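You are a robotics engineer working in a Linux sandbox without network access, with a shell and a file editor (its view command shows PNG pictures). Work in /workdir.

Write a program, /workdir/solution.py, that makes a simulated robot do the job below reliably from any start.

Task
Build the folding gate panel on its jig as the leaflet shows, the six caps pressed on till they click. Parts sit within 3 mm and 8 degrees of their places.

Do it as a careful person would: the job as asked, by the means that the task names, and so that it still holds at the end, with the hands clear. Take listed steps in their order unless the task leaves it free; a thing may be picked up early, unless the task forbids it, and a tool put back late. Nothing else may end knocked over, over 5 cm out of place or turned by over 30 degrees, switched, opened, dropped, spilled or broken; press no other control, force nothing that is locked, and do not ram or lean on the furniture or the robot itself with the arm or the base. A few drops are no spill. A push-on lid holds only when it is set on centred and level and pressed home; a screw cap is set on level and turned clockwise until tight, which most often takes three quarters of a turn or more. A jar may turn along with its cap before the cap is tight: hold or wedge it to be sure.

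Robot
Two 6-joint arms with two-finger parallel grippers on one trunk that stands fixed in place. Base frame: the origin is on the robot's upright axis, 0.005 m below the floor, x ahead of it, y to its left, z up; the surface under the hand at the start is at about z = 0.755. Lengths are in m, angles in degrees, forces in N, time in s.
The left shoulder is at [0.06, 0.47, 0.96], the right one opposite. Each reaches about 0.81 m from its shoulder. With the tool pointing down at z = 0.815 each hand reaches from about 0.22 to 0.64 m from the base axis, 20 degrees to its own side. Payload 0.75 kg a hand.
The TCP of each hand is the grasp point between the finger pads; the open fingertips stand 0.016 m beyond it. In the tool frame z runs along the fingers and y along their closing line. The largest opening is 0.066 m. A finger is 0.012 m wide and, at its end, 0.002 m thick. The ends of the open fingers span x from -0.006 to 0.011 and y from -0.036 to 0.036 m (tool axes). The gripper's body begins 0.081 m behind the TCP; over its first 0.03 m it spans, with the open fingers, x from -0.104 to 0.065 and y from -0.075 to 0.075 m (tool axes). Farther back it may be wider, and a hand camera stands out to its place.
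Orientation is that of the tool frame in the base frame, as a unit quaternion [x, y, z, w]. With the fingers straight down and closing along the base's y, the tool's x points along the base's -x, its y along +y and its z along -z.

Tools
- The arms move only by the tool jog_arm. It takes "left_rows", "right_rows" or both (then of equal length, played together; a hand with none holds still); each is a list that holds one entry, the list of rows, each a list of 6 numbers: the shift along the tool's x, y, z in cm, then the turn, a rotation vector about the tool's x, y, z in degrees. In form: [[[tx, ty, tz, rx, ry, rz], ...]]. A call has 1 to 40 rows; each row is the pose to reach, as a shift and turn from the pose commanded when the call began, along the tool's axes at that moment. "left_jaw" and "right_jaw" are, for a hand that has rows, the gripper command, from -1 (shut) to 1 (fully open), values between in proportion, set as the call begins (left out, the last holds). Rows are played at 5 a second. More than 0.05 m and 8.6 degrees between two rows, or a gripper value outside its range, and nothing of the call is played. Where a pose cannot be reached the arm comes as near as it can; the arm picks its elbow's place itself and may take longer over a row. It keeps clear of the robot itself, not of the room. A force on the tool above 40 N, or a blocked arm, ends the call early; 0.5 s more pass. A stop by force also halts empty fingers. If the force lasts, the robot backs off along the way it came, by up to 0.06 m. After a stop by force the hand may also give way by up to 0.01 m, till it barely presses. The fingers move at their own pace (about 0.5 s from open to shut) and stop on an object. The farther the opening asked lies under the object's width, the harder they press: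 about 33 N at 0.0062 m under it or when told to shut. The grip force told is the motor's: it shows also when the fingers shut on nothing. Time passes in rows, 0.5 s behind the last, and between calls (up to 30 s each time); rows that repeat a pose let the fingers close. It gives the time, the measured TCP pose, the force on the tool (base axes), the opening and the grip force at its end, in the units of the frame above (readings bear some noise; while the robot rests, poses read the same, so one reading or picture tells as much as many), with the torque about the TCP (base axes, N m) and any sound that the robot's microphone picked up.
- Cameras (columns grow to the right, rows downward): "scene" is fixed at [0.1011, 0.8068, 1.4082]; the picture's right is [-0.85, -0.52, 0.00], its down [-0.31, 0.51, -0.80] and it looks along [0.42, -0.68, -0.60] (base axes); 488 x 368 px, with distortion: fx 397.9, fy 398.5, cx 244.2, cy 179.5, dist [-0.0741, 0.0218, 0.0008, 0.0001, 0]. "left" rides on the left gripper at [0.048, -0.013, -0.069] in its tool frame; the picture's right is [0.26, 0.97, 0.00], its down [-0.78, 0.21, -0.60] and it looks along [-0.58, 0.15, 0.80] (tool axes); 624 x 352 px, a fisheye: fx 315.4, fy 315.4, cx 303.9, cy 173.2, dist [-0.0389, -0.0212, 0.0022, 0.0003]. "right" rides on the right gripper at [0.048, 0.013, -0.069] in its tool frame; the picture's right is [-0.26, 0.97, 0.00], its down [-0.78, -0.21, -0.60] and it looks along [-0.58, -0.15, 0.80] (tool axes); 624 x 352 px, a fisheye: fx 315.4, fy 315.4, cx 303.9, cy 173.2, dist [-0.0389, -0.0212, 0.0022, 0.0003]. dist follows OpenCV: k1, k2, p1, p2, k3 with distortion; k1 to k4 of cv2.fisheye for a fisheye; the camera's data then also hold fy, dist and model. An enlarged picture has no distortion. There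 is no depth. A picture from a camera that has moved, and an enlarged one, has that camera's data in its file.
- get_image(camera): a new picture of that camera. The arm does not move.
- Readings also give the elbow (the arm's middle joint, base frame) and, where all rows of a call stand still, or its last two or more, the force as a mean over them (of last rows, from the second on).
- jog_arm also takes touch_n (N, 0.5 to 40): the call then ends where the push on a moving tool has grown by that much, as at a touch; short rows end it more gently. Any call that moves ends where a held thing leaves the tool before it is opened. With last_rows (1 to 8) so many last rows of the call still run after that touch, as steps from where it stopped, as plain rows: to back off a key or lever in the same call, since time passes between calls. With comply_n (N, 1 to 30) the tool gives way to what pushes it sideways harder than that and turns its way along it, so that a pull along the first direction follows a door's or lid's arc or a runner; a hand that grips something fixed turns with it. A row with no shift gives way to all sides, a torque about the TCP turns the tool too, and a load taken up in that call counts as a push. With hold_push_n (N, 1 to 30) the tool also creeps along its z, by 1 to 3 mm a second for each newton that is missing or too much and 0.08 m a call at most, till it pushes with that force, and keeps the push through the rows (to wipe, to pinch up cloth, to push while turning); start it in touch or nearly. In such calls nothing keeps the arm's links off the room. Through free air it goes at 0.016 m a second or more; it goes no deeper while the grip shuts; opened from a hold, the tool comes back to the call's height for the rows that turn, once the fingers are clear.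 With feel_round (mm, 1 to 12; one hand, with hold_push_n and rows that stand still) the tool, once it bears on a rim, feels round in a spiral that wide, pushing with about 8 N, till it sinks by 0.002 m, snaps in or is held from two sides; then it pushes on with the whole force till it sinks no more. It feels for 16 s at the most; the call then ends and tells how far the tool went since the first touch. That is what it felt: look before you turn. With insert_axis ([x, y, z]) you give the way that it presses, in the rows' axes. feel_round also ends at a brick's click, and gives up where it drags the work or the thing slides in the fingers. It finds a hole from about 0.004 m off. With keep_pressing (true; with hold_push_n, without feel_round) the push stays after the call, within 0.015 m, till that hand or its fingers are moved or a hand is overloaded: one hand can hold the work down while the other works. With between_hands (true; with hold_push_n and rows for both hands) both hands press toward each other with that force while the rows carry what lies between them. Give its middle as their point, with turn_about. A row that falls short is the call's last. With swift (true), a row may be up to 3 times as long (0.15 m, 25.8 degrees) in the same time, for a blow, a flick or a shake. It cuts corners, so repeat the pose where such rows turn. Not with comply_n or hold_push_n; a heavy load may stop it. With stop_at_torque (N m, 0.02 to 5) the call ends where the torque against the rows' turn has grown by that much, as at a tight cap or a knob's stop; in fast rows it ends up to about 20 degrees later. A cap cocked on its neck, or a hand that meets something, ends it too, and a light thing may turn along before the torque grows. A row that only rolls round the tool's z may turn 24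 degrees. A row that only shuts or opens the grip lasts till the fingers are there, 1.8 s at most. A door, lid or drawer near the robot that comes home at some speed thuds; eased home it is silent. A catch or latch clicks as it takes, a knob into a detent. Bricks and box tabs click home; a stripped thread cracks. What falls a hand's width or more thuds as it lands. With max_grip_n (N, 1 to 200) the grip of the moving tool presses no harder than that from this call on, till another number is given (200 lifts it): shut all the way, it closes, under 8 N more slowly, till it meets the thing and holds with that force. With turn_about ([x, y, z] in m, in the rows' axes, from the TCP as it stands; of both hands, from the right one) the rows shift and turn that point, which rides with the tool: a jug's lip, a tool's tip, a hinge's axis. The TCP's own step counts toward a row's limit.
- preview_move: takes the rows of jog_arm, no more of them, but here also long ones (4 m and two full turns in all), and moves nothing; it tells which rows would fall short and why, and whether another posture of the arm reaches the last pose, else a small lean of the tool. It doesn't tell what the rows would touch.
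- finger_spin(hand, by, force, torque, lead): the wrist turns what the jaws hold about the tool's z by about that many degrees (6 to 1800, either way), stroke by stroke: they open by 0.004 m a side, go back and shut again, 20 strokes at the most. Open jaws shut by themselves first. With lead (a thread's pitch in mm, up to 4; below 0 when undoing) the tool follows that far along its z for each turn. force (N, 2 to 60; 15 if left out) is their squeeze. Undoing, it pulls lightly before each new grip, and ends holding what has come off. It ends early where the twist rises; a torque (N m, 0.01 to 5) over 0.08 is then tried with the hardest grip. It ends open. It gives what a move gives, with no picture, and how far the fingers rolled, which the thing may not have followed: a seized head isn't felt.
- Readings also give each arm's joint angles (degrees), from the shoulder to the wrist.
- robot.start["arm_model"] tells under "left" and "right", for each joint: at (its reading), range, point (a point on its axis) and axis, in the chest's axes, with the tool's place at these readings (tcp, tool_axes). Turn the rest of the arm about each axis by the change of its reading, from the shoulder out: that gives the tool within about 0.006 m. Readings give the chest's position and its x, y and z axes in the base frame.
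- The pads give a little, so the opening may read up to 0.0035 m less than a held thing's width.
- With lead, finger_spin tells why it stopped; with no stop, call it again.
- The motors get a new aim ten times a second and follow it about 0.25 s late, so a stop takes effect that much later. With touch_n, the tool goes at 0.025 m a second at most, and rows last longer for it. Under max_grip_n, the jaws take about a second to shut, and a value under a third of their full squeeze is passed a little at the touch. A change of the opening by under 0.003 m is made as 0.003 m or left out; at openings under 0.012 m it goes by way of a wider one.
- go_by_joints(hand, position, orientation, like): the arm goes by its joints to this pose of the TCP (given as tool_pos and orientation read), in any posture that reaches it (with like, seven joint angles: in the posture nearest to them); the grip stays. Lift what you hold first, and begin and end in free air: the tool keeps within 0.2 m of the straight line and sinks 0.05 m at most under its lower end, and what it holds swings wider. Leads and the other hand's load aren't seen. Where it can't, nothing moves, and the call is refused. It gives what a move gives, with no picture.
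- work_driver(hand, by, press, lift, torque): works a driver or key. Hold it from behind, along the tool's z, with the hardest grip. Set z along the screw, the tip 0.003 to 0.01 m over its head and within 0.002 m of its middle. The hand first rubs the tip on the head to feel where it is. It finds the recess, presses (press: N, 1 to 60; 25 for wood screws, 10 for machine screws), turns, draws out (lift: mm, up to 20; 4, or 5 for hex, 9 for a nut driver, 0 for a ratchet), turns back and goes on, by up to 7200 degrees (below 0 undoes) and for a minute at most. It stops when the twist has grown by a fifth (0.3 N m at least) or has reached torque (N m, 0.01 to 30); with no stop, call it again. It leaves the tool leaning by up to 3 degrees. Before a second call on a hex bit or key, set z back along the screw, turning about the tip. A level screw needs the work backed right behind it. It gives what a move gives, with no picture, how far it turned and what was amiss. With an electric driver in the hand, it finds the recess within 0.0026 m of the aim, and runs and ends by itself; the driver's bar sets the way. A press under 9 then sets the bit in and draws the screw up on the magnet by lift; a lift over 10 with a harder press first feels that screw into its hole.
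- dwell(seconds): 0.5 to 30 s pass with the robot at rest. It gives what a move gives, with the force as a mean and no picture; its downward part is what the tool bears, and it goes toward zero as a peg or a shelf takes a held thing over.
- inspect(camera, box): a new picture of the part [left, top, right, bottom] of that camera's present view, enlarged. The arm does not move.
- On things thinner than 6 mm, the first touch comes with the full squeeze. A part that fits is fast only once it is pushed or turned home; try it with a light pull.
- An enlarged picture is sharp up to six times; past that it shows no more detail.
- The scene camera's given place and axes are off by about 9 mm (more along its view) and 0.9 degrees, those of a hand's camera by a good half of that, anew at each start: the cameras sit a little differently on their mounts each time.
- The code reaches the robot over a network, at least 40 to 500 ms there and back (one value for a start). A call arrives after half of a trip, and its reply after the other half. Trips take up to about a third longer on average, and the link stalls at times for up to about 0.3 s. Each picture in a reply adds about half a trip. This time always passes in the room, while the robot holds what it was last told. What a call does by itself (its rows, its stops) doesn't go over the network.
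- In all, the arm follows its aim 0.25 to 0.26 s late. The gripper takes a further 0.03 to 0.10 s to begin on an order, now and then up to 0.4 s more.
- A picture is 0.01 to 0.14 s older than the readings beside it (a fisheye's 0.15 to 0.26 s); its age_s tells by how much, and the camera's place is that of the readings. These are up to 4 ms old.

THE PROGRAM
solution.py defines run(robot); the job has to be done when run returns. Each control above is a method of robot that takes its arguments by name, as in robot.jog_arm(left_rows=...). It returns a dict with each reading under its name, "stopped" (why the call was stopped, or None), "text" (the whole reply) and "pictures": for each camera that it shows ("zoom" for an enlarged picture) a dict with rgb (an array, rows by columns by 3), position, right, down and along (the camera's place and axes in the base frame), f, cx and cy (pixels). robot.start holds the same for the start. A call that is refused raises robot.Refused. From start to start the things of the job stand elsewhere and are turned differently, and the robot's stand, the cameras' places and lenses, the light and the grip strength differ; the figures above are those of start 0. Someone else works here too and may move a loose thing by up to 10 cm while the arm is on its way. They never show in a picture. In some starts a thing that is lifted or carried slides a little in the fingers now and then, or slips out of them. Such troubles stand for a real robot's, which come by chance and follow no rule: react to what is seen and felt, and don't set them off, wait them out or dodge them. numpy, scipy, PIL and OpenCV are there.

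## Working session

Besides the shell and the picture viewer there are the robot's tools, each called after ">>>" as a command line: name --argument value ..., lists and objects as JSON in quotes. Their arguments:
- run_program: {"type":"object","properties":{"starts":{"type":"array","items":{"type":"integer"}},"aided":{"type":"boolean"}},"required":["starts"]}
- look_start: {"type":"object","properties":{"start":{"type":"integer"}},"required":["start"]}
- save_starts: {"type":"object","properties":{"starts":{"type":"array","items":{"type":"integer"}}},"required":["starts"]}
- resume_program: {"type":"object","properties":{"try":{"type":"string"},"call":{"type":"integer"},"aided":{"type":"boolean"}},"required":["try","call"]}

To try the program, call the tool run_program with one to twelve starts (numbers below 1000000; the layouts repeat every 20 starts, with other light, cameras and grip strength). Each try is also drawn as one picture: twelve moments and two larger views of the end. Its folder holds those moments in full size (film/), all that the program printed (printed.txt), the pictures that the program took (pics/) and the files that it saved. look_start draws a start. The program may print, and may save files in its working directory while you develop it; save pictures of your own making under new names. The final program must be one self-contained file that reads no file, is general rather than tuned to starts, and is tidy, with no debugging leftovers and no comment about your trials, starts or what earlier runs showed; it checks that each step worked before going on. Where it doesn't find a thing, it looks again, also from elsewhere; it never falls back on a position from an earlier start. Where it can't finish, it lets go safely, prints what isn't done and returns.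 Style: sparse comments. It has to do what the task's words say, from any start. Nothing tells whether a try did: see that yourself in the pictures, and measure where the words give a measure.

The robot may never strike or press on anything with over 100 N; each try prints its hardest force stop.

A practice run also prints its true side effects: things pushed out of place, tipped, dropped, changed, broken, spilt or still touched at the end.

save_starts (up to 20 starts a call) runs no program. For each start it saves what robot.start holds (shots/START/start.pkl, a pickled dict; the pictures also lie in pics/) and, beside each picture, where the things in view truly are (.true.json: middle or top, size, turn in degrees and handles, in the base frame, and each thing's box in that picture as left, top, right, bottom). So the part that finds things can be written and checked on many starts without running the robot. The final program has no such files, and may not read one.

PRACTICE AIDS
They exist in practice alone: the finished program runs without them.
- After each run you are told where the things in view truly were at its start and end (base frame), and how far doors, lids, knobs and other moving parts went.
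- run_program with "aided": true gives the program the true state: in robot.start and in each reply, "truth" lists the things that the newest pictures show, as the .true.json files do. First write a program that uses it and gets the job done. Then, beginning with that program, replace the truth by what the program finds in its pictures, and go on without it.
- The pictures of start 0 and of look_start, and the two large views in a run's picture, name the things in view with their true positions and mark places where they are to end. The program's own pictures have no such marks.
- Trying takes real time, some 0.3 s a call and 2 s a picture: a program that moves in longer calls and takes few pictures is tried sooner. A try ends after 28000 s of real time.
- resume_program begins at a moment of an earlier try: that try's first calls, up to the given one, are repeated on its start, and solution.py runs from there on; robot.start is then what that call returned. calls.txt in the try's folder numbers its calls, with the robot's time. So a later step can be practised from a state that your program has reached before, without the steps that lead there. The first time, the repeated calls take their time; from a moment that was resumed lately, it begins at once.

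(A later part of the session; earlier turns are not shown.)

```bash
cd /workdir && cat src/c_arm.py
```

```text
# ---------------------------------------------------------------- arms

class Calibration:
    """Learns from the looks how the true tool poses follow from the joint readings."""

    # The map's place, then for each arm: joint offsets, sag, the shoulder's place and the tool's pose.
    SPREAD = np.r_[15, 15, 12, 2 * DEG, np.tile(np.r_[np.array([2.5, 2.5, 2.5, 4, 2.5, 2.5]) * DEG, [0.6 * DEG] * 4,
                                                       [2.0] * 6, [0.6 * DEG] * 3], 2)]
    NOISE = np.r_[[1.5] * 3, [0.3 * DEG] * 3]

    def __init__(self):
        self.values, self.covariance = np.zeros(len(self.SPREAD)), np.eye(len(self.SPREAD))
        self.looks = {hand: [] for hand in SIDE}

    def terms(self, hand, values=None):
        v = self.SPREAD * (self.values if values is None else values)
        own = v[4:].reshape(2, -1)[list(SIDE).index(hand)]
        base = level(*(v[:3] + own[10:13] + [450, 0, 0]), v[3]) @ shift(-450.0)

        def bend(q):
            pitch = q[..., 1] + q[..., 2]
            load = [0 * pitch, 0.6 * (np.sin(q[..., 1] + 0.2) + np.cos(pitch)), np.cos(pitch),
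                    np.sin(q[..., 3]) * np.sin(q[..., 4]) * np.cos(pitch),
                    np.cos(pitch + q[..., 4] * np.cos(q[..., 3])), 0 * pitch]
            return own[:6] + np.stack(load, -1) * np.r_[0, own[6:10], 0]
        return base, bend, twist(own[13:])

    def tool(self, hand, q, values=None):
        base, bend, tip = self.terms(hand, values)
        return base @ forward(hand, q + bend(q)) @ tip

    def joints(self, hand, tool):
        base, bend, tip = self.terms(hand)
        q = backward(hand, inv(base) @ tool @ inv(tip))
        return q - bend(q - bend(q - bend(q)))

    def learn(self, hand, q, tool, trust=1.0):
        looks = [look for look in self.looks[hand] if abs(look[0] - q).max() > 3 * DEG]
        self.looks[hand] = looks + [(q, tool, trust)]
        data = {h: [np.array(c) for c in zip(*looks)] for h, looks in self.looks.items() if looks}

        def misses(values):
            return np.concatenate([untwist(inv(tools) @ self.tool(h, qs, values)) * trusts[:, None] / self.NOISE
                                   for h, (qs, tools, trusts) in data.items()]).ravel()
        for robust in (0, 0, 1):
            miss = misses(self.values)
            J = np.stack([misses(self.values + d) - miss for d in np.eye(len(self.values)) * 1e-4], -1) / 1e-4
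            weight = 1 / (1 + robust * (miss / 2.5) ** 2)
            self.covariance = inv(np.eye(len(self.values)) + J.T @ (J * weight[:, None]))
            self.values = self.values - self.covariance @ (self.values + J.T @ (weight * miss))


class Friction:
    """A soft joint only follows its command once its torque reaches a limit. This learns the limits."""

    STIFFNESS = np.array([1.5, 3.0, 2.6, 0.55, 1.3, 0.6]) / DEG
    SAG = np.array([0, 0.9, 0.35, 0, 0, 0]) * DEG
    MEMORY = np.array([48, 6, 6, 6, 6, 6])

    def __init__(self):
        self.levels = np.array([[-0.3, -1.6, -1.0, -0.09, -0.29, -0.04], [0.3, 3.2, 1.3, 0.1, 0.29, 0.04]])
        self.counts = np.tile(self.MEMORY / 12, (2, 1))

    @staticmethod
    def load(q):
        return np.r_[1, 0.62 + 0.5 * np.sin(q[1] + 0.2), 1, 1, 1, 1]

    def limits(self, q):
        """The torques at which the joints slide forward, and back."""
        return self.levels * self.load(q)

    def command(self, q, torque):
        return q - self.SAG * self.load(q) - torque / self.STIFFNESS

    def observe(self, q, torque, moved):
        level = torque / self.load(q)
        slid = np.array([moved > 0.15 * DEG, moved < -0.15 * DEG]) & (moved * (level - self.levels.mean(0)) < 0)
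        self.counts = np.minimum(self.counts + slid, self.MEMORY)
        most = np.ptp(self.levels, axis=0) / 4
        self.levels += slid * np.clip(level - self.levels, -most, most) / self.counts


class Arm:
    def __init__(self, robot, hand, calibration):
        self.robot, self.hand, self.calibration = robot, hand, calibration
        self.correction = np.eye(4)
        self.friction = Friction()
        self.white = self.seen_at = self.held = self.hold = None
        self.clicked, self.width = False, 0.0
        self.read(robot.start)
        self.jaw = self.opening
        picture = robot.get_image(camera=hand)['pictures'][hand]
        camera = shift(*np.multiply(picture['position'], 1000))
        camera[:3, :3] = Rotation.from_matrix(np.c_[picture['right'], picture['down'], picture['along']]).as_matrix()
        self.mount = inv(forward(hand, self.q)) @ camera

    def read(self, reply):
        """Merges the joint and pose readings, which are both rounded, and works out the joint torques."""
        j, s = reply[self.hand + '_joint angles'], -SIDE[self.hand]
        q = np.array([s * j[0], j[1], j[3] - 90, s * j[4], j[5], s * j[6]]) * DEG
        pose = shift(*np.multiply(reply[self.hand + '_tool_pos'], 1000))
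        pose[:3, :3] = Rotation.from_quat(reply[self.hand + '_orientation']).as_matrix()
        weight = np.r_[[10.0] * 3, [1400.0] * 3]
        A = np.r_[jacobian(lambda x: forward(self.hand, x), q) * weight[:, None], 2000 * np.eye(6)]
        b = np.r_[untwist(inv(forward(self.hand, q)) @ pose) * weight, np.zeros(6)]
        self.q = q + np.linalg.lstsq(A, b, rcond=None)[0]
        force = reply.get(self.hand + '_mean force', reply[self.hand + '_wrist_force'])
        self.torque = self.torque_of([0, 0, -WRIST], force, reply[self.hand + '_ft_torque']) * [1, 1, 1, 1, 1, 0]
        self.opening = 1000 * reply[self.hand + '_gripper_width']
        self.reply = reply
        self.clicked |= any(sound in str(reply.get('heard')) for sound in ('snap', 'click'))

    def torque_of(self, point, force, moment=(0, 0, 0)):
        """The joint torques for a load at a point of the tool."""
        axes = forward(self.hand, self.q)[:3, :3]
        J = jacobian(lambda x: forward(self.hand, x) @ shift(*point), self.q)
        return np.r_[force @ axes / 1000, moment @ axes] @ J

    @property
    def holding(self):
        return self.held and self.opening > self.width / 2

    @property
    def by_the_pin(self):
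        return bool(self.held) and self.width < 9

    @property
    def command(self):
        return self.friction.command(self.q, self.torque)

    @property
    def play(self):
        """How far each command may go forward, and back, before the joint follows."""
        play = (self.torque - self.friction.limits(self.q)) / Friction.STIFFNESS
        return np.array([np.maximum(play[0], 0), np.minimum(play[1], 0)])

    @property
    def push(self):
        """How hard the tool bears down, in N."""
        return ((self.torque - self.friction.limits(self.q)[0])[1] / self.torque_of([0, 0, 0], [0, 0, 1])[1])

    def pose(self, q=None):
        return self.correction @ self.calibration.tool(self.hand, self.q if q is None else q)

    def joints(self, tool):
        return self.calibration.joints(self.hand, inv(self.correction) @ tool)

    def room(self, tool):
        return joint_room(self.hand, self.joints(tool))

    def camera_doubt(self):
        """A square root of the covariance of the camera's pose."""
        known = self.calibration
        J = jacobian(lambda v: known.tool(self.hand, self.q, v) @ self.mount, known.values, 1e-4)
        moved = 1.0 if self.seen_at is None else np.clip(abs(self.q - self.seen_at).max() / (25 * DEG), 0.3, 1)
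        return moved * np.linalg.cholesky(J @ known.covariance @ J.T + np.diag(known.NOISE ** 2))

    def found_at(self, camera, trust):
        tool = camera @ inv(self.mount)
        self.calibration.learn(self.hand, self.q, tool, trust)
        self.correction, self.seen_at = tool @ inv(self.calibration.tool(self.hand, self.q)), self.q

    def views(self, *boxes):
        pictures = [self.robot.inspect(camera=self.hand, box=box)['pictures']['zoom'] for box in boxes]
        if self.white is None:
            self.white = white_of(pictures[-1]['rgb'])
        return [View(picture, self.white) for picture in pictures]

    def jog(self, aims, free=True, origin=None):
        """Plays commanded poses as rows. The last step is eased out, and its end is held for a steady force reading."""
        aims = np.r_[[forward(self.hand, self.command if origin is None else origin)], aims]
        last = untwist(inv(aims[-1]) @ aims[-2])
        ending = [aims[-1] @ twist(share * last) for share in (0.55, 0.2, 0, 0, 0)[2 * int(norm(last) < 1e-6):]]
        rows = untwist(inv(aims[0]) @ np.r_[aims[1:-1], ending]) * np.r_[[0.1] * 3, [1 / DEG] * 3]
        before, waist = self.q, self.torque[0]
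        try:
            self.read(self.robot.jog_arm(**{self.hand + '_rows': [rows.round(5).tolist()],
                                            self.hand + '_jaw': float(np.clip(self.jaw / 33 - 1, -1, 1))}))
        except self.robot.Refused as refusal:
            raise Trouble(f'the {self.hand} arm refused: {refusal}')
        stopped = self.reply['stopped']
        if stopped:
            self.read(self.robot.dwell(seconds=1.0))
        if self.held and not self.holding:
            raise Trouble(f'the {self.held.kind} slipped out')
        if stopped:
            raise Trouble(stopped.split(';')[0])
        if free:
            self.friction.observe(self.q, self.torque, self.q - before)
        # The waist's torque reads noisily, but it can be foretold from the commands.
        for step in np.diff(backward(self.hand, aims)[:, 0]):
            waist = np.clip(waist - step * Friction.STIFFNESS[0], *self.friction.levels[:, 0])
        if abs(waist - self.torque[0]) < 0.45:
            self.torque[0] += 0.7 * (waist - self.torque[0])

    def swing(self, stops):
        """Goes through free air by the joints."""
        ends = [self.friction.command(b, np.where(b > a, *self.friction.limits(b)))
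                for a, b in zip([self.q, *stops], stops)]
        commands = []
        for a, b in zip([self.command, *ends], ends):
            poses = forward(self.hand, np.linspace(a, b, 21))
            steps = untwist(inv(poses[:-1]) @ poses[1:]).reshape(-1, 2, 3)
            count = np.ceil((60 if self.by_the_pin else 20) * (norm(steps, axis=2) / [35, 7 * DEG]).max() + 0.01)
            commands += list(np.linspace(a, b, int(count) + 1)[1:])
        for part in np.array_split(commands, np.ceil(len(commands) / 36)):
            self.jog(forward(self.hand, part))
            if abs(self.command - part[-1]).max() > 8 * DEG:
                raise Trouble(f'the {self.hand} arm cannot get there')

    def glide(self, goal, step=20.0, poised=False):
        """Moves the tool in a straight line, taking up the play of each joint first; if poised, also for going down."""
        start = self.pose()
        way = untwist(inv(start) @ goal)
        count = int(np.clip(np.ceil(max(norm(way[:3]) / step, norm(way[3:]) / (4 * DEG))), 1, 30))
        path = self.joints(np.array([start @ twist(way * k / count) for k in range(count + 1)]))
        room = joint_room(self.hand, path)
        if room[1:].min() < min(-4 * DEG, max(room[0], -20 * DEG) - 2 * DEG):
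            raise Trouble(f'the {self.hand} arm cannot reach there')
        torque, states = np.clip(self.torque, *self.friction.limits(self.q)), []
        for a, b in zip(path, path[1:]):
            torque = np.where(abs(b - a) < 0.03 * DEG, torque, np.where(b > a, *self.friction.limits(b)))
            states += [(b, torque)] if states else [(a, torque), (b, torque)]
        if poised:
            states.append((b, np.r_[torque[0], min(torque[1], 0.8 * self.friction.limits(b)[0, 1]), torque[2:]]))
        commands = np.array([self.friction.command(*state) for state in states])
        easing = np.linspace(self.command, commands[0], 2 + int(abs(self.command - commands[0]).max() / (2 * DEG)))
        self.jog(forward(self.hand, np.r_[easing[1:-1], commands]))

    def press(self, point, limit, deepest):
        """Makes a touching point of the tool bear straight down, ever harder till a click. Tells how far it sank."""
        first = command = self.command
        start, force = apply(self.pose(), point), np.zeros(3)
        for _ in range(20):
            load = np.r_[-0.3 * force[:2], min(limit / 11, 0.6 * (limit + 2.5 - norm(force)))]
            step = -self.torque_of(point, load) / Friction.STIFFNESS
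            try:
                self.jog(forward(self.hand, command + [[0.5], [1.0]] * step), False, command)
            except Trouble:
                if self.clicked:
                    return SNAP
                raise
            command, force = command + step, np.array(self.reply[self.hand + '_mean force'])
            moved = apply(self.pose(), point) - start
            DEV.say('  PRESS', moved, force)  # DEV
            if self.clicked or norm(force) > limit or norm(moved[:2]) > 4.5 or -moved[2] > deepest:
                break
        self.jog(forward(self.hand, np.linspace(command, first, 7)[1:]), False, command)
        return -moved[2]

    def misses(self, goal, points):
        return apply(self.pose(), points) - apply(goal, points)

    def best_shift(self, goal, points, upward=0.4):
        """The shift of the command that brings some tool points nearest to their goal, and how near."""
        weight = np.array([1, 1, upward]) / np.sqrt(len(points))
        miss = (self.misses(goal, points) * weight).ravel()
        moved = apply(self.pose(self.q + 1e-5 * np.eye(6)), points) - apply(self.pose(), points)
        slopes = (moved * weight).reshape(6, -1) / 1e-5
        turns = inv(jacobian(lambda x: forward(self.hand, x), self.command))[:, :3]
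        per_joint = inv(turns[:3])
        wanted = -np.linalg.lstsq(slopes.T @ turns @ per_joint, miss, rcond=None)[0]
        play = self.play

        def cost(changes, plays):
            change = (changes @ (turns @ per_joint).T)[:, None]
            taken_up = np.clip(change, plays[:, 1], plays[:, 0])
            unready = 50 * (plays[:, 0, 1] - taken_up[..., 1])
            return (((miss + (change - taken_up) @ slopes) ** 2).sum(-1) + unready ** 2).mean(-1)
        lattice = np.stack(np.meshgrid(*[np.linspace(-1, 1, 41)] * 3), -1).reshape(-1, 3)
        changes = wanted + play[:, :3].mean(0) + lattice * (0.9 * np.ptp(play[:, :3], axis=0) + 0.1 * DEG)
        plain = cost(changes, play[None])
        few = np.argsort(plain)[:3000]
        errors = np.random.default_rng(0).normal(0, 0.05 * DEG, (8, 1, 6))
        total = plain[few] + cost(changes[few], play + np.r_[errors, -errors]) + 0.1 * norm(changes[few] / DEG, axis=1)
        best = few[total.argmin()]
        return per_joint @ changes[best], np.sqrt(plain[best])

    def nudge(self, by, free=True):
        shifts = np.linspace(0, by, 2 + int(norm(by) / 6))[1:]
        self.jog(forward(self.hand, self.command) @ shift(*shifts.T), free)

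    def settle(self, goal, points, within, height=1.5, tries=10):
        """Corrects till the points are that near their goal. Plain shifts are more exact than moves that turn."""
        nudges = 0
        for _ in range(tries):
            miss = self.misses(goal, points)
            DEV.event('settle', miss=miss)  # DEV
            if self.push > 4:
                break
            if (norm(miss[:, :2], axis=1).max() < within and abs(miss[:, 2].mean()) < height
                    and np.ptp(miss[:, 2]) < 2 * height):
                return True
            by, left = self.best_shift(goal, points, min(0.4, within / height))
            if left < 0.9 * within and nudges < 3:
                DEV.event('nudge', left=left)  # DEV
                self.nudge(by)
                nudges += 1
            else:
                DEV.event('glide')  # DEV
                self.glide(raised(goal, 0.5 * height), poised=True)
                nudges = 0
            within *= 1.04
        return False

    def set_jaw(self, opening, rows=1):
        self.jaw = opening
        self.jog(forward(self.hand, np.tile(self.command, (rows, 1))), free=False)


def tool_pose(x, y, z, heading, tilt):
    """A tool pose with the camera's side toward `heading` and the fingers leaning that way by `tilt`."""
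    return level(x, y, z, heading) @ spin('x', np.pi) @ spin('y', tilt)
```

```bash
cd /workdir && cat src/a_geo.py; ls runs | tail -40; cat dev/lg.sh dev/tb.sh
```

```text
"""Builds the folding gate panel on its jig. Lengths are in mm and angles in radians."""
import itertools

import cv2
import numpy as np
from numpy.linalg import inv, norm
from scipy.spatial import ConvexHull
from scipy.spatial.transform import Rotation

DEG = np.pi / 180


class Trouble(Exception):
    """A step did not work out."""


class NoWay(Trouble):
    """A part lies where it cannot be fetched from."""


# ---------------------------------------------------------------- frames

def shift(x=0.0, y=0.0, z=0.0):
    p = np.stack(np.broadcast_arrays(x, y, z), -1)
    T = np.tile(np.eye(4), p.shape[:-1] + (1, 1))
    T[..., :3, 3] = p
    return T


def spin(axis, angle):
    i, j = {'x': (1, 2), 'y': (2, 0), 'z': (0, 1)}[axis]
    T = np.tile(np.eye(4), np.shape(angle) + (1, 1))
    T[..., i, i] = T[..., j, j] = np.cos(angle)
    T[..., j, i] = np.sin(angle)
    T[..., i, j] = -T[..., j, i]
    return T


def level(x, y, z, yaw=0.0):
    return shift(x, y, z) @ spin('z', yaw)


def raised(pose, height):
    return shift(z=height) @ pose


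def yaw_of(T):
    return np.arctan2(T[..., 1, 0], T[..., 0, 0])


def twist(v):
    T = shift(*v[:3])
    T[:3, :3] = Rotation.from_rotvec(v[3:]).as_matrix()
    return T


def untwist(T):
    return np.concatenate([T[..., :3, 3], Rotation.from_matrix(T[..., :3, :3]).as_rotvec()], -1)


def apply(T, points):
    points = np.asarray(points, float)
    moved = points @ np.swapaxes(T[..., :3, :3], -1, -2)
    return moved + (T[..., :3, 3] if points.ndim == 1 else T[..., None, :3, 3])


def wrap(angle, period=2 * np.pi):
    return (angle + period / 2) % period - period / 2


# ---------------------------------------------------------------- kinematics

SIDE = {'left': 1, 'right': -1}
SHOULDER = {hand: np.array([60.0, 470.0 * side, 960.0]) for hand, side in SIDE.items()}
UPPER_ARM, FOREARM = np.array([59.55, 0.0, 300.0]), 300.0
WRIST = 199.7
FLANGE = spin('y', 90 * DEG) @ shift(z=WRIST)
JOINT_MIN = np.array([-100, -100, -58, -171, 12, -171]) * DEG
JOINT_MAX = np.array([100, 67, 84, 171, 122, 171]) * DEG


def forward(hand, q):
    return (shift(*SHOULDER[hand]) @ spin('z', q[..., 0]) @ spin('y', q[..., 1]) @ shift(*UPPER_ARM)
            @ spin('y', q[..., 2]) @ shift(FOREARM) @ spin('x', q[..., 3]) @ spin('y', q[..., 4])
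            @ spin('x', q[..., 5]) @ FLANGE)


def backward(hand, T):
    """Joint angles for tool poses, NaN where out of reach."""
    wrist = T @ inv(FLANGE)
    x, y, z = np.moveaxis(wrist[..., :3, 3] - SHOULDER[hand], -1, 0)
    out, upper = np.hypot(x, y), norm(UPPER_ARM)
    span = np.hypot(out, z)
    with np.errstate(invalid='ignore'):
        rise = np.arctan2(z, out) + np.arccos((upper ** 2 + span ** 2 - FOREARM ** 2) / (2 * upper * span))
    waist, shoulder = np.arctan2(y, x), np.arctan2(UPPER_ARM[2], UPPER_ARM[0]) - rise
    pitch = -np.arctan2(z - upper * np.sin(rise), out - upper * np.cos(rise))
    M = spin('y', -pitch) @ spin('z', -waist) @ wrist
    return np.stack([waist, shoulder, pitch - shoulder, np.arctan2(M[..., 1, 0], -M[..., 2, 0]),
                     np.arccos(np.clip(M[..., 0, 0], -1, 1)), np.arctan2(M[..., 0, 1], M[..., 0, 2])], -1)


def joint_room(hand, q):
    """How far the joints are from their ends and, counted as an angle, the hand from the robot's body."""
    corners = apply(forward(hand, q), [[0, 0, 16], [-115, 0, -110], [65, 0, -90], [0, -75, -100], [0, 75, -100]])
    clear = np.minimum(norm((corners - SHOULDER[hand])[..., :2], axis=-1) - 100,
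                       (corners * [1, SIDE[hand], 1] - [205, 640, 860]).max(-1))
    return np.nan_to_num(np.concatenate([q - JOINT_MIN, JOINT_MAX - q, clear / 200], -1), nan=-1.0).min(-1)


def jacobian(function, x, step=1e-5):
    """Motion of a pose in its own axes for each variable."""
    back = inv(function(x))
    return np.stack([untwist(back @ function(x + d)) / step for d in np.eye(len(x)) * step], -1)


# ---------------------------------------------------------------- shapes

TABLE, WALNUT, PLY, GREEN, STEEL, ZINC, BRASS, BLACK, UNSEEN = range(9)
COLOURS = np.array([[150, 150, 150], [66, 53, 44], [110, 94, 74], [64, 129, 33], [88, 93, 98],
                    [112, 122, 131], [82, 64, 27], [29, 30, 33], [0, 0, 0]], float)
GLARING = np.array([[150, 150, 150], [84, 69, 58], [128, 111, 89], [130, 185, 100], [170, 172, 178],
                    [142, 152, 161], [215, 185, 110], [48, 49, 54], [0, 0, 0]], float)
DECK, NEST_TOP, TRAY = 14.5, 21.0, 10.5
PITCH, PIN_Y, PIN_TOP, HOLE_Y = 125.0, 85.0, 31.0, 105.4
POST_TOP, LAYER, CAP_TOP, SNAP = 14.0, 4.0, 14.0, 1.5


class Solid:
    """A convex solid with optional upright holes."""

    def __init__(self, points, stuff, holes=(), traced=True):
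        self.points, self.stuff, self.holes = np.array(points, float), stuff, holes
        self.traced = traced and stuff != UNSEEN
        hull = ConvexHull(self.points)
        self.planes, face = np.unique(hull.equations.round(5) + 0.0, axis=0, return_inverse=True)
        self.edges = np.array([[*np.delete(hull.simplices[a], k), face[a], face[b]] for a in range(len(face))
                               for k, b in enumerate(hull.neighbors[a]) if face[a] < face[b]])
        low, high = self.points.min(0), self.points.max(0)
        self.middle, self.radius = (low + high) / 2, norm(high - low) / 2
        self.rims = np.zeros((0, 2), int)
        for (x, y, r), z in itertools.product(holes, (low[2], high[2])):
            index = len(self.points) + np.arange(24)
            self.rims = np.r_[self.rims, np.c_[index, np.roll(index, 1)]]
            self.points = np.r_[self.points, turned([(r, z)], x, y)]

    def hit(self, eye, rays):
        depth, middle = np.full(len(rays), np.inf), self.middle - eye
        near = np.flatnonzero((rays @ middle) ** 2 > middle @ middle - self.radius ** 2)
        if len(near):
            rays = rays[near]
            slope = rays @ self.planes[:, :3].T + 1e-12
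            t = -(self.planes[:, :3] @ eye + self.planes[:, 3]) / slope
            enter, leave = np.where(slope < 0, t, 0).max(1), np.where(slope > 0, t, 1e4).min(1)
            solid = enter < leave
            for x, y, r in self.holes:
                solid &= np.maximum(*[norm(eye[:2] + rays[:, :2] * t[:, None] - [x, y], axis=1)
                                      for t in (enter, leave)]) > r
            depth[near[solid]] = enter[solid]
        return depth

    def outline(self, eye):
        facing = self.planes[:, :3] @ eye + self.planes[:, 3] > 0
        ends = np.r_[self.edges[facing[self.edges[:, 2]] != facing[self.edges[:, 3]], :2], self.rims]
        return self.points[ends[:, 0]], self.points[ends[:, 1]]


def turned(profile, x=0.0, y=0.0):
    return [[x + r * np.cos(a), y + r * np.sin(a), z] for r, z in profile for a in np.arange(24) * 15 * DEG]


def block(x0, x1, y0, y1, z0, z1, bevel=0.0):
    corners = itertools.product(((x0, 1), (x1, -1)), ((y0, 1), (y1, -1)), ((z0, 1), (z1, -1)))
    return [np.array(c)[:, 0] + bevel * np.array(c)[:, 1] * keep for c in corners for keep in 1 - np.eye(3)]


def jig_solids():
    """The deck and its nests, whose inner faces mirror the posts."""
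    solids = [Solid(block(-150, 150, -125, 125, 0, DECK, 2.4), WALNUT)]
    for x, end, (a, b, stuff) in itertools.product((-PITCH, 0, PITCH), (-1, 1), ((1.8, 6.0, STEEL), (0, 1.8, UNSEEN))):
        wall = ((a, DECK), (b, DECK), (b, NEST_TOP), (a, min(NEST_TOP, 18.2 + 2 * a)))
        solids.append(Solid([[x + side * (9 + b), end * (111 + d), z] for side in (-1, 1) for d, z in wall], stuff))
        solids += [Solid([[x + side * (9 + d), end * y, z] for y in (85, 111) for d, z in wall], stuff)
                   for side in (-1, 1)]
    return solids


def slat_solid(*holes):
    rim = [(8, 0), (8, LAYER)]
    return Solid(turned(rim, y=-HOLE_Y) + turned(rim, y=HOLE_Y), ZINC, [(0, y, 3.64) for y in holes])


SHAPES = {
    'jig': jig_solids(),
    'post tray': [Solid(block(-109.6, 109.6, -125, 125, 0, TRAY, 1), PLY)]
    + [Solid(turned([(6, TRAY), (6, 20)], 75, y), PLY, traced=False) for y in (-90, -30, 30, 90)],
    'slat tray': [Solid(block(-115, 115, -125, 125, 0, TRAY, 1), PLY)]
    + [Solid(block(-108, 48, y - 5, y + 5, TRAY, 20.5), PLY, traced=False) for y in (-60, 60)],
    'post': [Solid(block(-7.9, 7.9, -109.5, 109.5, 0, POST_TOP, 0.8), GREEN)]
    + [Solid(turned([(3, POST_TOP), (3, PIN_TOP - 1.3), (1.7, PIN_TOP)], y=y), STEEL) for y in (-PIN_Y, PIN_Y)],
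    'riveted slat': [slat_solid(-HOLE_Y, HOLE_Y), Solid(turned([(2.9, LAYER), (2.9, 8.7), (1.75, 10)]), BRASS)],
    'plain slat': [slat_solid(-HOLE_Y, 0, HOLE_Y)],
    'spacer': [Solid(turned([(7.8, 0), (8.2, 0.4), (8.2, 3.6), (7.8, LAYER)]), BRASS, [(0, 0, 3.6)])],
    'cap': [Solid(turned([(7.65, 0), (7.65, 10.7), (5.7, CAP_TOP)]), BLACK)],
}

# Sections of a finger: z, least and most x, inner and outer y beyond half the opening.
FINGER = np.array([[16, -1.85, 8.1, -0.15, 1.6], [-12, -11.7, 13.5, 2.5, 14], [-39, -21.5, 20.5, 5, 26],
                   [-52, -28, 29.5, 6.1, 30], [-81, -28, 29.5, 8, 30]])
TIPS = np.array([[3.0, 0, 15]])
PALM = [block(-38, 30, -75, 75, -130, -81), block(30, 65, -30, 30, -110, -73),
        [[x, y, z] for y in (-22, 22) for x, z in ((-38, -88), (-104, -99), (-115, -122), (-38, -150))],
        block(-35, 35, -35, 35, -230, -130)]


def finger_piece(sections, side, opening, grow=0.0):
    return [[x, side * (opening / 2 + y), z + grow] for z, x0, x1, y0, y1 in sections
            for x in (x0 - grow, x1 + grow) for y in (y0 - grow / 3, y1 + grow)]


def hand_solids(opening, traced=False):
    solids = [Solid(points, UNSEEN) for points in (PALM[0], PALM[2])]
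    for side in (-1, 1):
        solids.append(Solid(finger_piece(FINGER[:2], side, opening), BLACK) if traced else
                      Solid(finger_piece(FINGER[:2], side, opening, 0.8), UNSEEN))
        solids += [Solid(finger_piece(sections, side, opening, 1.5), UNSEEN)
                   for sections in (FINGER[1:3], FINGER[2:])]
    return solids


def family(kind):
    return kind.split()[-1]


def is_bar(kind):
    return family(kind) in ('post', 'slat')


def headings(kind):
    return spin('z', np.arange(0, 360, 180 if is_bar(kind) else 30) * DEG)


def on_its_side(kind):
    """The ways in which a part may lie that has fallen over."""
    poses = headings(kind) @ shift(z=7.8) @ spin('y', 90 * DEG) @ shift(z=-7.0)
    return poses if kind in ('post', 'cap') else poses[:0]


class Body:
    """A thing in the map. The columns of `doubt` are the motions, in its own axes, that a picture may correct."""

    def __init__(self, kind, pose, solids=None):
        self.kind, self.pose, self.solids = kind, pose, solids or SHAPES[kind]
        self.doubt = np.zeros((6, 0))
        self.rides = False
        self.slot = None
        self.failures = self.moves = 0
        self.edges, self.match, self.detail = 0, 0.0, 0.0

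    @property
    def place(self):
        return self.pose[:3, 3]

    @property
    def middle(self):
        return apply(self.pose, self.solids[0].middle)

    @property
    def upright(self):
        """The pose that it would have if it stood level, with the same middle."""
        return level(*self.middle - self.solids[0].middle, np.arctan2(-self.pose[0, 1], self.pose[1, 1]))

    @property
    def toppled(self):
        return self.pose[2, 2] < 0.7

    @property
    def quality(self):
        return (self.match + self.detail) / 2

    @property
    def astray(self):
        return self.edges > 150 and self.match < 0.3

    def loosen(self, across, upward=0.0):
        """Allows for a thing to lie elsewhere on its support."""
        turn = 0.01 if self.solids[0].radius > 20 else 0.08 * self.toppled
        doubt = np.zeros((6, 5))
        doubt[:3, :3] = self.pose[:3, :3].T * [across, across, upward]
        doubt[3, 3], doubt[3:, 4] = turn * upward, turn * across * self.pose[2, :3]
        self.doubt = doubt[:, doubt.any(0)]
        return self

    def slacken(self, tool, slip, swivel=0.0):
        """Allows for a held part to have slid, or swung about the fingertips."""
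        seen = inv(self.pose) @ tool
        turns = np.c_[seen[:3, :3] * ([0.004, 0.02, 0.004] if is_bar(self.kind) else [0.002, 0.01, 0.002]),
                      [0, 0, swivel]]
        swings = np.cross(apply(seen, TIPS[0]), turns.T).T
        slides = seen[:3, :3] * [0.9, 0.6, 0.6] * [[1], [1], [1 if is_bar(self.kind) or self.toppled else 0.4]]
        self.doubt = slip * np.block([[slides, swings], [np.zeros((3, 3)), turns]])
        return self
024_start37
025_start11
025_start20
025_start35
026_start20
026_start21
027_start20
027_start37
028_start20
028_start37
029_start3
029_start5006
030_start20
030_start22
030_start24
030_start25
030_start3
030_start35
030_start37
030_start9
031_start11
031_start13
031_start15
031_start2
031_start25
031_start36
031_start5006
031_start8
032_start100
032_start101
032_start104
032_start105
032_start106
032_start107
032_start110
032_start112
032_start114
032_start116
032_start117
032_start118
#!/bin/bash
# lg RUN from to [all]
awk -v a=$2 -v b=$3 '{n=substr($1,2)+0; if(n>=a&&n<=b)print}' /workdir/runs/$1/dev.txt | { if [ -z "$4" ]; then grep -v " look "; else cat; fi; } | sed 's/  */ /g; s/\[ /[/g; s/ \]/]/g; s/^\[\([0-9]*\) [0-9]*s\]/\1/' | cut -c1-${W:-130}
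#!/bin/bash
# tb RUN pattern nbefore [max]
dev/lg.sh $1 0 99999 | grep -v "retry\|guides" | uniq | grep -m${4:-1} -B$3 "$2" | cut -c1-${W:-105}
```

```bash
cd /workdir && cat dev/devhook.py | head -80; cat dev/plansim.py | head -70; dev/lg.sh 032_start118 0 9999 | grep "PLAN\|TROUBLE\|DONE\|DRAG" | uniq -f1 | head -40
```

```text
import numpy as np, cv2, pickle, time, traceback, os
np.set_printoptions(precision=2,suppress=True,linewidth=220)
last=[];LOG=[];EV=[];SAVE=False;N=[0];G={};T=[0.0]
def fitted(sets):
    global last; last=sets
def draw(e,scale=1):
    im=np.clip(e.view.image*1.25,0,255); im=cv2.resize(im,None,fx=scale,fy=scale,interpolation=cv2.INTER_CUBIC); im=(255*(np.clip(im,0,255)/255.)**.75).astype(np.uint8)
    for u,f in zip(e.pixels,e.found):
        p=((u+.5)*scale-.5); cv2.circle(im,tuple((p*16).astype(int)),13,(0,255,255) if f else (255,0,0),-1,cv2.LINE_AA,4)
    return im
def say(*a):
    print('[%d %.0fs]'%(len(LOG)-1,T[0]),*[np.round(x,2) if isinstance(x,(float,np.floating)) else x for x in a],flush=True,file=open('dev.txt','a') if SAVE else None)
def event(name,**k): EV.append((len(LOG)-1,name,k))
def looked(arm,world,*a):
    event('look',hand=arm.hand,q=arm.q.copy(),tool=arm.pose(),mount=arm.mount.copy(),white=arm.white,opening=arm.opening,bodies=[(b.kind,b.pose.copy(),b.rides,b.edges,b.match,b.doubt.copy()) for b in world.bodies])
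    if SAVE and last:
        os.makedirs('fit',exist_ok=True); cv2.imwrite('fit/%04d.jpg'%(len(LOG)-1),np.hstack([draw(e) for e in last])[...,::-1],[cv2.IMWRITE_JPEG_QUALITY,88])
    if a: say(*a)
class Proxy:
    def __init__(s,r): s._r=r;s.Refused=r.Refused;s.start=r.start;LOG.append(('start',{},slim(r.start)))
    def __getattr__(s,n):
        def f(**k):
            try: r=getattr(s._r,n)(**k)
            except s.Refused as e:
                say('REFUSED',n,str(e)[:300]); LOG.append((n,k,None)); raise
            LOG.append((n,k,slim(r))); T[0]=r.get('time_s',T[0])
            if r.get('stopped'): say('STOPPED',r['stopped'][:150])
            for key in r:
                if 'sound' in key or 'heard' in key: say('SOUND',key,r[key])
            return r
        return f
def slim(r):
    r=dict(r); r['pictures']={c:{k:v for k,v in p.items() if k!='rgb'} for c,p in (r.get('pictures') or {}).items()}; return r
def wrap(run,g):
    def go(robot):
        global SAVE,G; SAVE=True; G=g; t=time.time()
        try: run(Proxy(robot))
        except Exception: print(traceback.format_exc()[-700:])
        pickle.dump((LOG,EV),open('log.pkl','wb')); print('real %.0f s cpu %.0f s'%(time.time()-t,time.process_time()))
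    return go
def load(run):
    import glob
    d=glob.glob('/workdir/runs/%s*'%run)[0] if not os.path.isdir('/workdir/runs/'+run) else '/workdir/runs/'+run
    L,E=pickle.load(open(d+'/log.pkl','rb')); files=sorted(glob.glob(d+'/pics/*_zoom.png'),key=lambda f:int(os.path.basename(f).split('_')[0])); it=iter(files)
    for n,k,r in L:
        if n=='inspect' and r: r['pictures']['zoom']['file']=next(it,None)
    return L,E
def picture(entry):
    p=dict(entry[2]['pictures']['zoom']); p['rgb']=cv2.imread(p['file'])[...,::-1].copy(); return p
def checkpoint(job):
    if not SAVE: return
    os.makedirs('cp',exist_ok=True)
    class P(pickle.Pickler):
        def persistent_id(s,o):
            if isinstance(o,Proxy): return 'robot'
            if isinstance(o,type) and G.get(o.__name__) is o and o.__name__ not in('Rotation',): return o.__name__
    P(open('cp/%d.pkl'%(len(LOG)-1+BASE[0]),'wb')).dump(job)
BASE=[0]
def restore(fn,g,robot=None):
    class U(pickle.Unpickler):
        def persistent_load(s,p): return robot if p=='robot' else g[p]
    job=U(open(fn,'rb')).load(); BASE[0]=int(os.path.basename(fn)[:-4])
    for b in job.bodies: b.solids=g['SHAPES'][b.kind]
    return job
import os; os.environ['OMP_NUM_THREADS']=os.environ['OPENBLAS_NUM_THREADS']='1'
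import sys,time; sys.path.insert(0,'/workdir/dev')
from offline import *
def world(s,jitter=0):
    rng=np.random.default_rng(s); j=Job(Fake(s)); T=truth(s); C=j.arms[0].calibration; C.values=rng.normal(0,.8,len(C.values)); C.values[:4]=0
    t=[t for t in T if 'jig' in t['name']][0]; C.values[2]=(755-t['foot_top_z'][0]*1000)/12
    c=np.multiply(t['centre'],1000); W=level(c[0]+jitter*rng.uniform(-1,1),c[1]+jitter*rng.uniform(-2,2),0,jitter*rng.uniform(-.3,.3)*DEG)@shift(-c[0],-c[1])
    j.jig=Body('jig',W@level(*c[:2],TABLE_Z,t['yaw']*DEG)); j.bodies=[j.jig]
    for bar,small,z,zs in(('post','spacer',TRAY,20),('slat','cap',20.5,TRAY)):
        P=[x for x in T if x['name'].endswith(bar)]; F=level(*np.mean([x['centre'][:2] for x in P],0)*1000,TABLE_Z,P[0]['yaw']*DEG)
        sm=np.mean([x['centre'] for x in T if small in x['name']],0)*1000
        if apply(inv(F),sm)[0]<0: F=F@spin('z',np.pi)
        F=F@shift(31.5); j.bodies.append(Body(bar+' tray',W@F))
        j.bodies+=[Body(x['name'] if bar=='slat' else bar,W@level(*np.multiply(x['centre'][:2],1000),TABLE_Z+z,x['yaw']*DEG)) for x in P]
        j.bodies+=[Body(small,W@F@shift(75,y,zs)) for y in(-90,-30,30,90)] if bar=='post' else [Body(small,W@F@shift(85+rng.uniform(-15,15),y+rng.uniform(-10,10),zs)) for y in np.linspace(-105,105,6)]
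    if s%20 in(8,17) or s%7==0:
        b=min(j.all('cap'),key=lambda b:b.place[0]); y=np.sign(apply(inv(W@F),b.place)[1]); b.pose=W@F@level(85,y*133.5,0,y*np.pi/2)@on_its_side('cap')[0]
    if s%5==2:
        b=j.all('post')[s%3%len(j.all('post'))]; b.pose=b.pose@on_its_side('post')[s%2]
    return j
def sim(s):
    j=world(s,JIT); S=[]; DEV.say=lambda *a:S.append(a); out=[]; t=time.process_time(); relays=0
    for slot in (j.next_slot(step) for step in j.steps for _ in step):
        for _ in range(8):
            try: part,arm,grip,rest=plan(j,j.spare(slot.kind),j.seat(slot))
            except Trouble: out+=['!']*(out[-1:]!=['!']); continue
            if S[-1][4]>11: out.append('%s%s%s/%s=%.0f'%(slot.kind[:2],'^'*bool(part.toppled),*S[-1][3].split()[1:4:2],S[-1][4]))
            if rest is None: part.pose=j.seat(slot); part.slot=slot; slot.part=part; slot.done=True; break
            part.pose=rest if not .7<rest[2,2]<.99 else rest@inv(LEANING); part.moves+=1; relays+=1
        else: out.append('FAIL '+slot.kind); break
        if slot.kind=='cap':
            try: plan_press(j,part)
            except Trouble: out.append('NOPRESS')
    return '%d r%d %.0fs '%(s,relays,time.process_time()-t)+' '.join(out)
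if __name__=='__main__':
    JIT=float(sys.argv[1]); print('\n'.join(multiprocessing.Pool(2).map(sim,eval(sys.argv[2]),1)))
27 PLAN riveted slat right tilt 27 off 3 cost 6.12 
83 PLAN post right tilt 40 off -57 cost 10.99 
119 DONE post ((1, 0),)
119 PLAN plain slat right tilt 35 off 4 cost 6.4 
182 PLAN post right tilt 45 off -21 cost 9.1 
217 DONE post ((0, 0),)
217 PLAN plain slat right tilt 45 off -9 cost 7.64 
277 PLAN post right tilt 45 off -21 cost 8.98 
418 DONE post ((-1, 0),)
418 PLAN spacer right tilt 40 off 3 cost 7.77 
457 DONE spacer ((1, -1),)
457 PLAN spacer right tilt -45 off -3 cost 18.17 rest [-62.5 100. 14.5 0.]
489 PLAN spacer right tilt 27 off 3 cost 0.84 
524 DONE spacer ((-1, 1),)
524 PLAN riveted slat right tilt 27 off 3 cost 6.63 
556 DONE riveted slat ((0, -1), (1, 1))
556 PLAN riveted slat right tilt 27 off 3 cost 6.11 
588 DONE riveted slat ((-1, -1), (0, 1))
588 PLAN plain slat right tilt 27 off -21 cost 7.97 
620 DONE plain slat ((0, 1), (1, -1))
620 PLAN plain slat right tilt 27 off 27 cost 7.23 
658 DONE plain slat ((-1, 1), (0, -1))
658 PLAN shift 19.2 [6.41 -35.2 -0.2] peg [79.26 -97.37] r 782.35 735.43
669 DRAG [2.54 -5.6 0.32] 11.4
670 DRAG [1.75 -4.81 0.16] 11.4
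679 PLAN spacer right tilt -45 off -3 cost 21.19 rest [-62.5 100. 14.5 0.]
707 TROUBLE the spacer is not where it should be
712 TROUBLE no arm can bring a spacer to its place
```

```bash
cd /workdir && cat dev/replay.py | head -60; cat dev/tr.py; ls runs/032_start118 runs/032_start118/cp | head -50
```

```text
import sys; sys.path.insert(0,'/workdir/dev')
from core import *
from plot import sheet,plots
class Run:
    def __init__(s,run):
        s.L,s.E=DEV.load(run); s.looks={c:k for c,n,k in s.E if n=='look'}
    def views(s,c):
        k=s.looks[c]; cs=[]
        while s.L[c][0]=='inspect': cs.insert(0,c); c-=1
        return [View(DEV.picture(s.L[i]),k['white']) for i in cs[-2:]]
    def scene(s,c):
        k=s.looks[c]; B=[]
        for kind,pose,rides,e,m,d in k['bodies']:
            b=Body(kind,pose); b.rides=rides; b.edges=e; b.match=m; b.doubt=d; B.append(b)
        h=Body('hand',k['tool'],hand_solids(k['opening'])); h.rides=True
        return B+[h],k['tool']@k['mount']
def crop(e,px,half=30,size=300,dots=True):
    sc=size/(2*half); M=np.array([[sc,0,size/2-sc*px[0]],[0,sc,size/2-sc*px[1]]])
    im=cv2.warpAffine(e.view.image*1.25,M,(size,size),flags=cv2.INTER_CUBIC); im=(255*(np.clip(im,0,255)/255.)**.75).astype(np.uint8)
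    if dots:
        for u,f in zip(e.pixels,e.found):
            p=M@np.r_[u,1]
            if (abs(p)<2000).all(): cv2.circle(im,tuple((p*16).astype(int)),22,(0,255,255) if f else (255,0,0),-1,cv2.LINE_AA,4)
    return im
def edges_at(B,cam,v):
    e=Edges(B,cam,v,1.2,None); e.linearise(B,cam,np.zeros((6,0))); e.choose(np.zeros(e.slopes.shape[1]),1.0); return e
def mock(R,c,before=None):
    k=R.looks[c]; job=Job.__new__(Job); B,cam=R.scene(before or c); job.bodies=[b.loosen(0) for b in B[:-1]]; job.jig=B[0]; job.misfits=0; job.steps=leaflet(); job.daring=0; job.leads=[]
    a=Arm.__new__(Arm); a.hand=k['hand']; a.mount=k['mount']; a.opening=k['opening']; a.T=k['tool']; a.pose=lambda:a.T; V=R.views(c); a.views=lambda *b:V; a.q=k['q']; a.width=k['opening']; a.white=k['white']
    a.camera_doubt=lambda:np.diag(Calibration.NOISE)*.7
    def found_at(cam,t): a.T=cam@inv(a.mount)
    a.found_at=found_at; a.held=next((b for b in job.bodies if b.rides),None); a.hold=inv(a.T)@a.held.pose if a.held else np.eye(4); job.arms=[a]
    return job,a,V
def lines(run,pat):
    return [(int(l.split()[0][1:]),l) for l in open('/workdir/runs/%s/dev.txt'%run) if pat in l]
import sys; sys.path.insert(0,'/workdir/dev')
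from rivets import *
# tr.py RUN name calls... : truth (jig frame) and map
run=sys.argv[1]; R=Run(run); name=sys.argv[2]
for c in map(int,sys.argv[3:]):
    T=R.L[c][2].get('truth') or []; j=[t for t in T if 'jig' in t['name']] or [t for t in R.L[0][2]['truth'] if 'jig' in t['name']]; j=j[0]
    J=level(*np.multiply(j['centre'][:2],1000),1000*j['foot_top_z'][0],j['yaw']*DEG); k=R.looks[max(x for x in R.looks if x<=c)]; P=k['bodies'][0][1]
    if abs(wrap(yaw_of(J)-yaw_of(P)))>1.5: J=J@spin('z',np.pi)
    print(c,'T',' '.join('%s(%.0f,%.0f,%.0f y%.0f t%.0f)'%(t['name'][:2],*apply(inv(J),np.multiply(t['centre'],1000)),wrap(t['yaw']*DEG-yaw_of(J),np.pi)/DEG,t['tilt']) for t in T if t['name'].endswith(name)))
    print('    M',' '.join('%s(%.0f,%.0f,%.0f y%.0f t%.0f m%.1f)'%(b[0][:2],*apply(inv(P)@b[1],[0,0,{'post':15.5,'riveted slat':5,'cap':7}.get(b[0],2)]),wrap(yaw_of(inv(P)@b[1]),np.pi)/DEG,np.arccos(min(1,b[1][2,2]))/DEG,b[4]) for b in k['bodies'] if b[0].endswith(name)))
runs/032_start118:
calls.txt
cp
dev.txt
film
film.png
fit
log.pkl
pics
printed.txt
solution.py

runs/032_start118/cp:
119.pkl
182.pkl
217.pkl
27.pkl
277.pkl
418.pkl
457.pkl
489.pkl
524.pkl
556.pkl
588.pkl
620.pkl
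658.pkl
679.pkl
712.pkl
83.pkl
```

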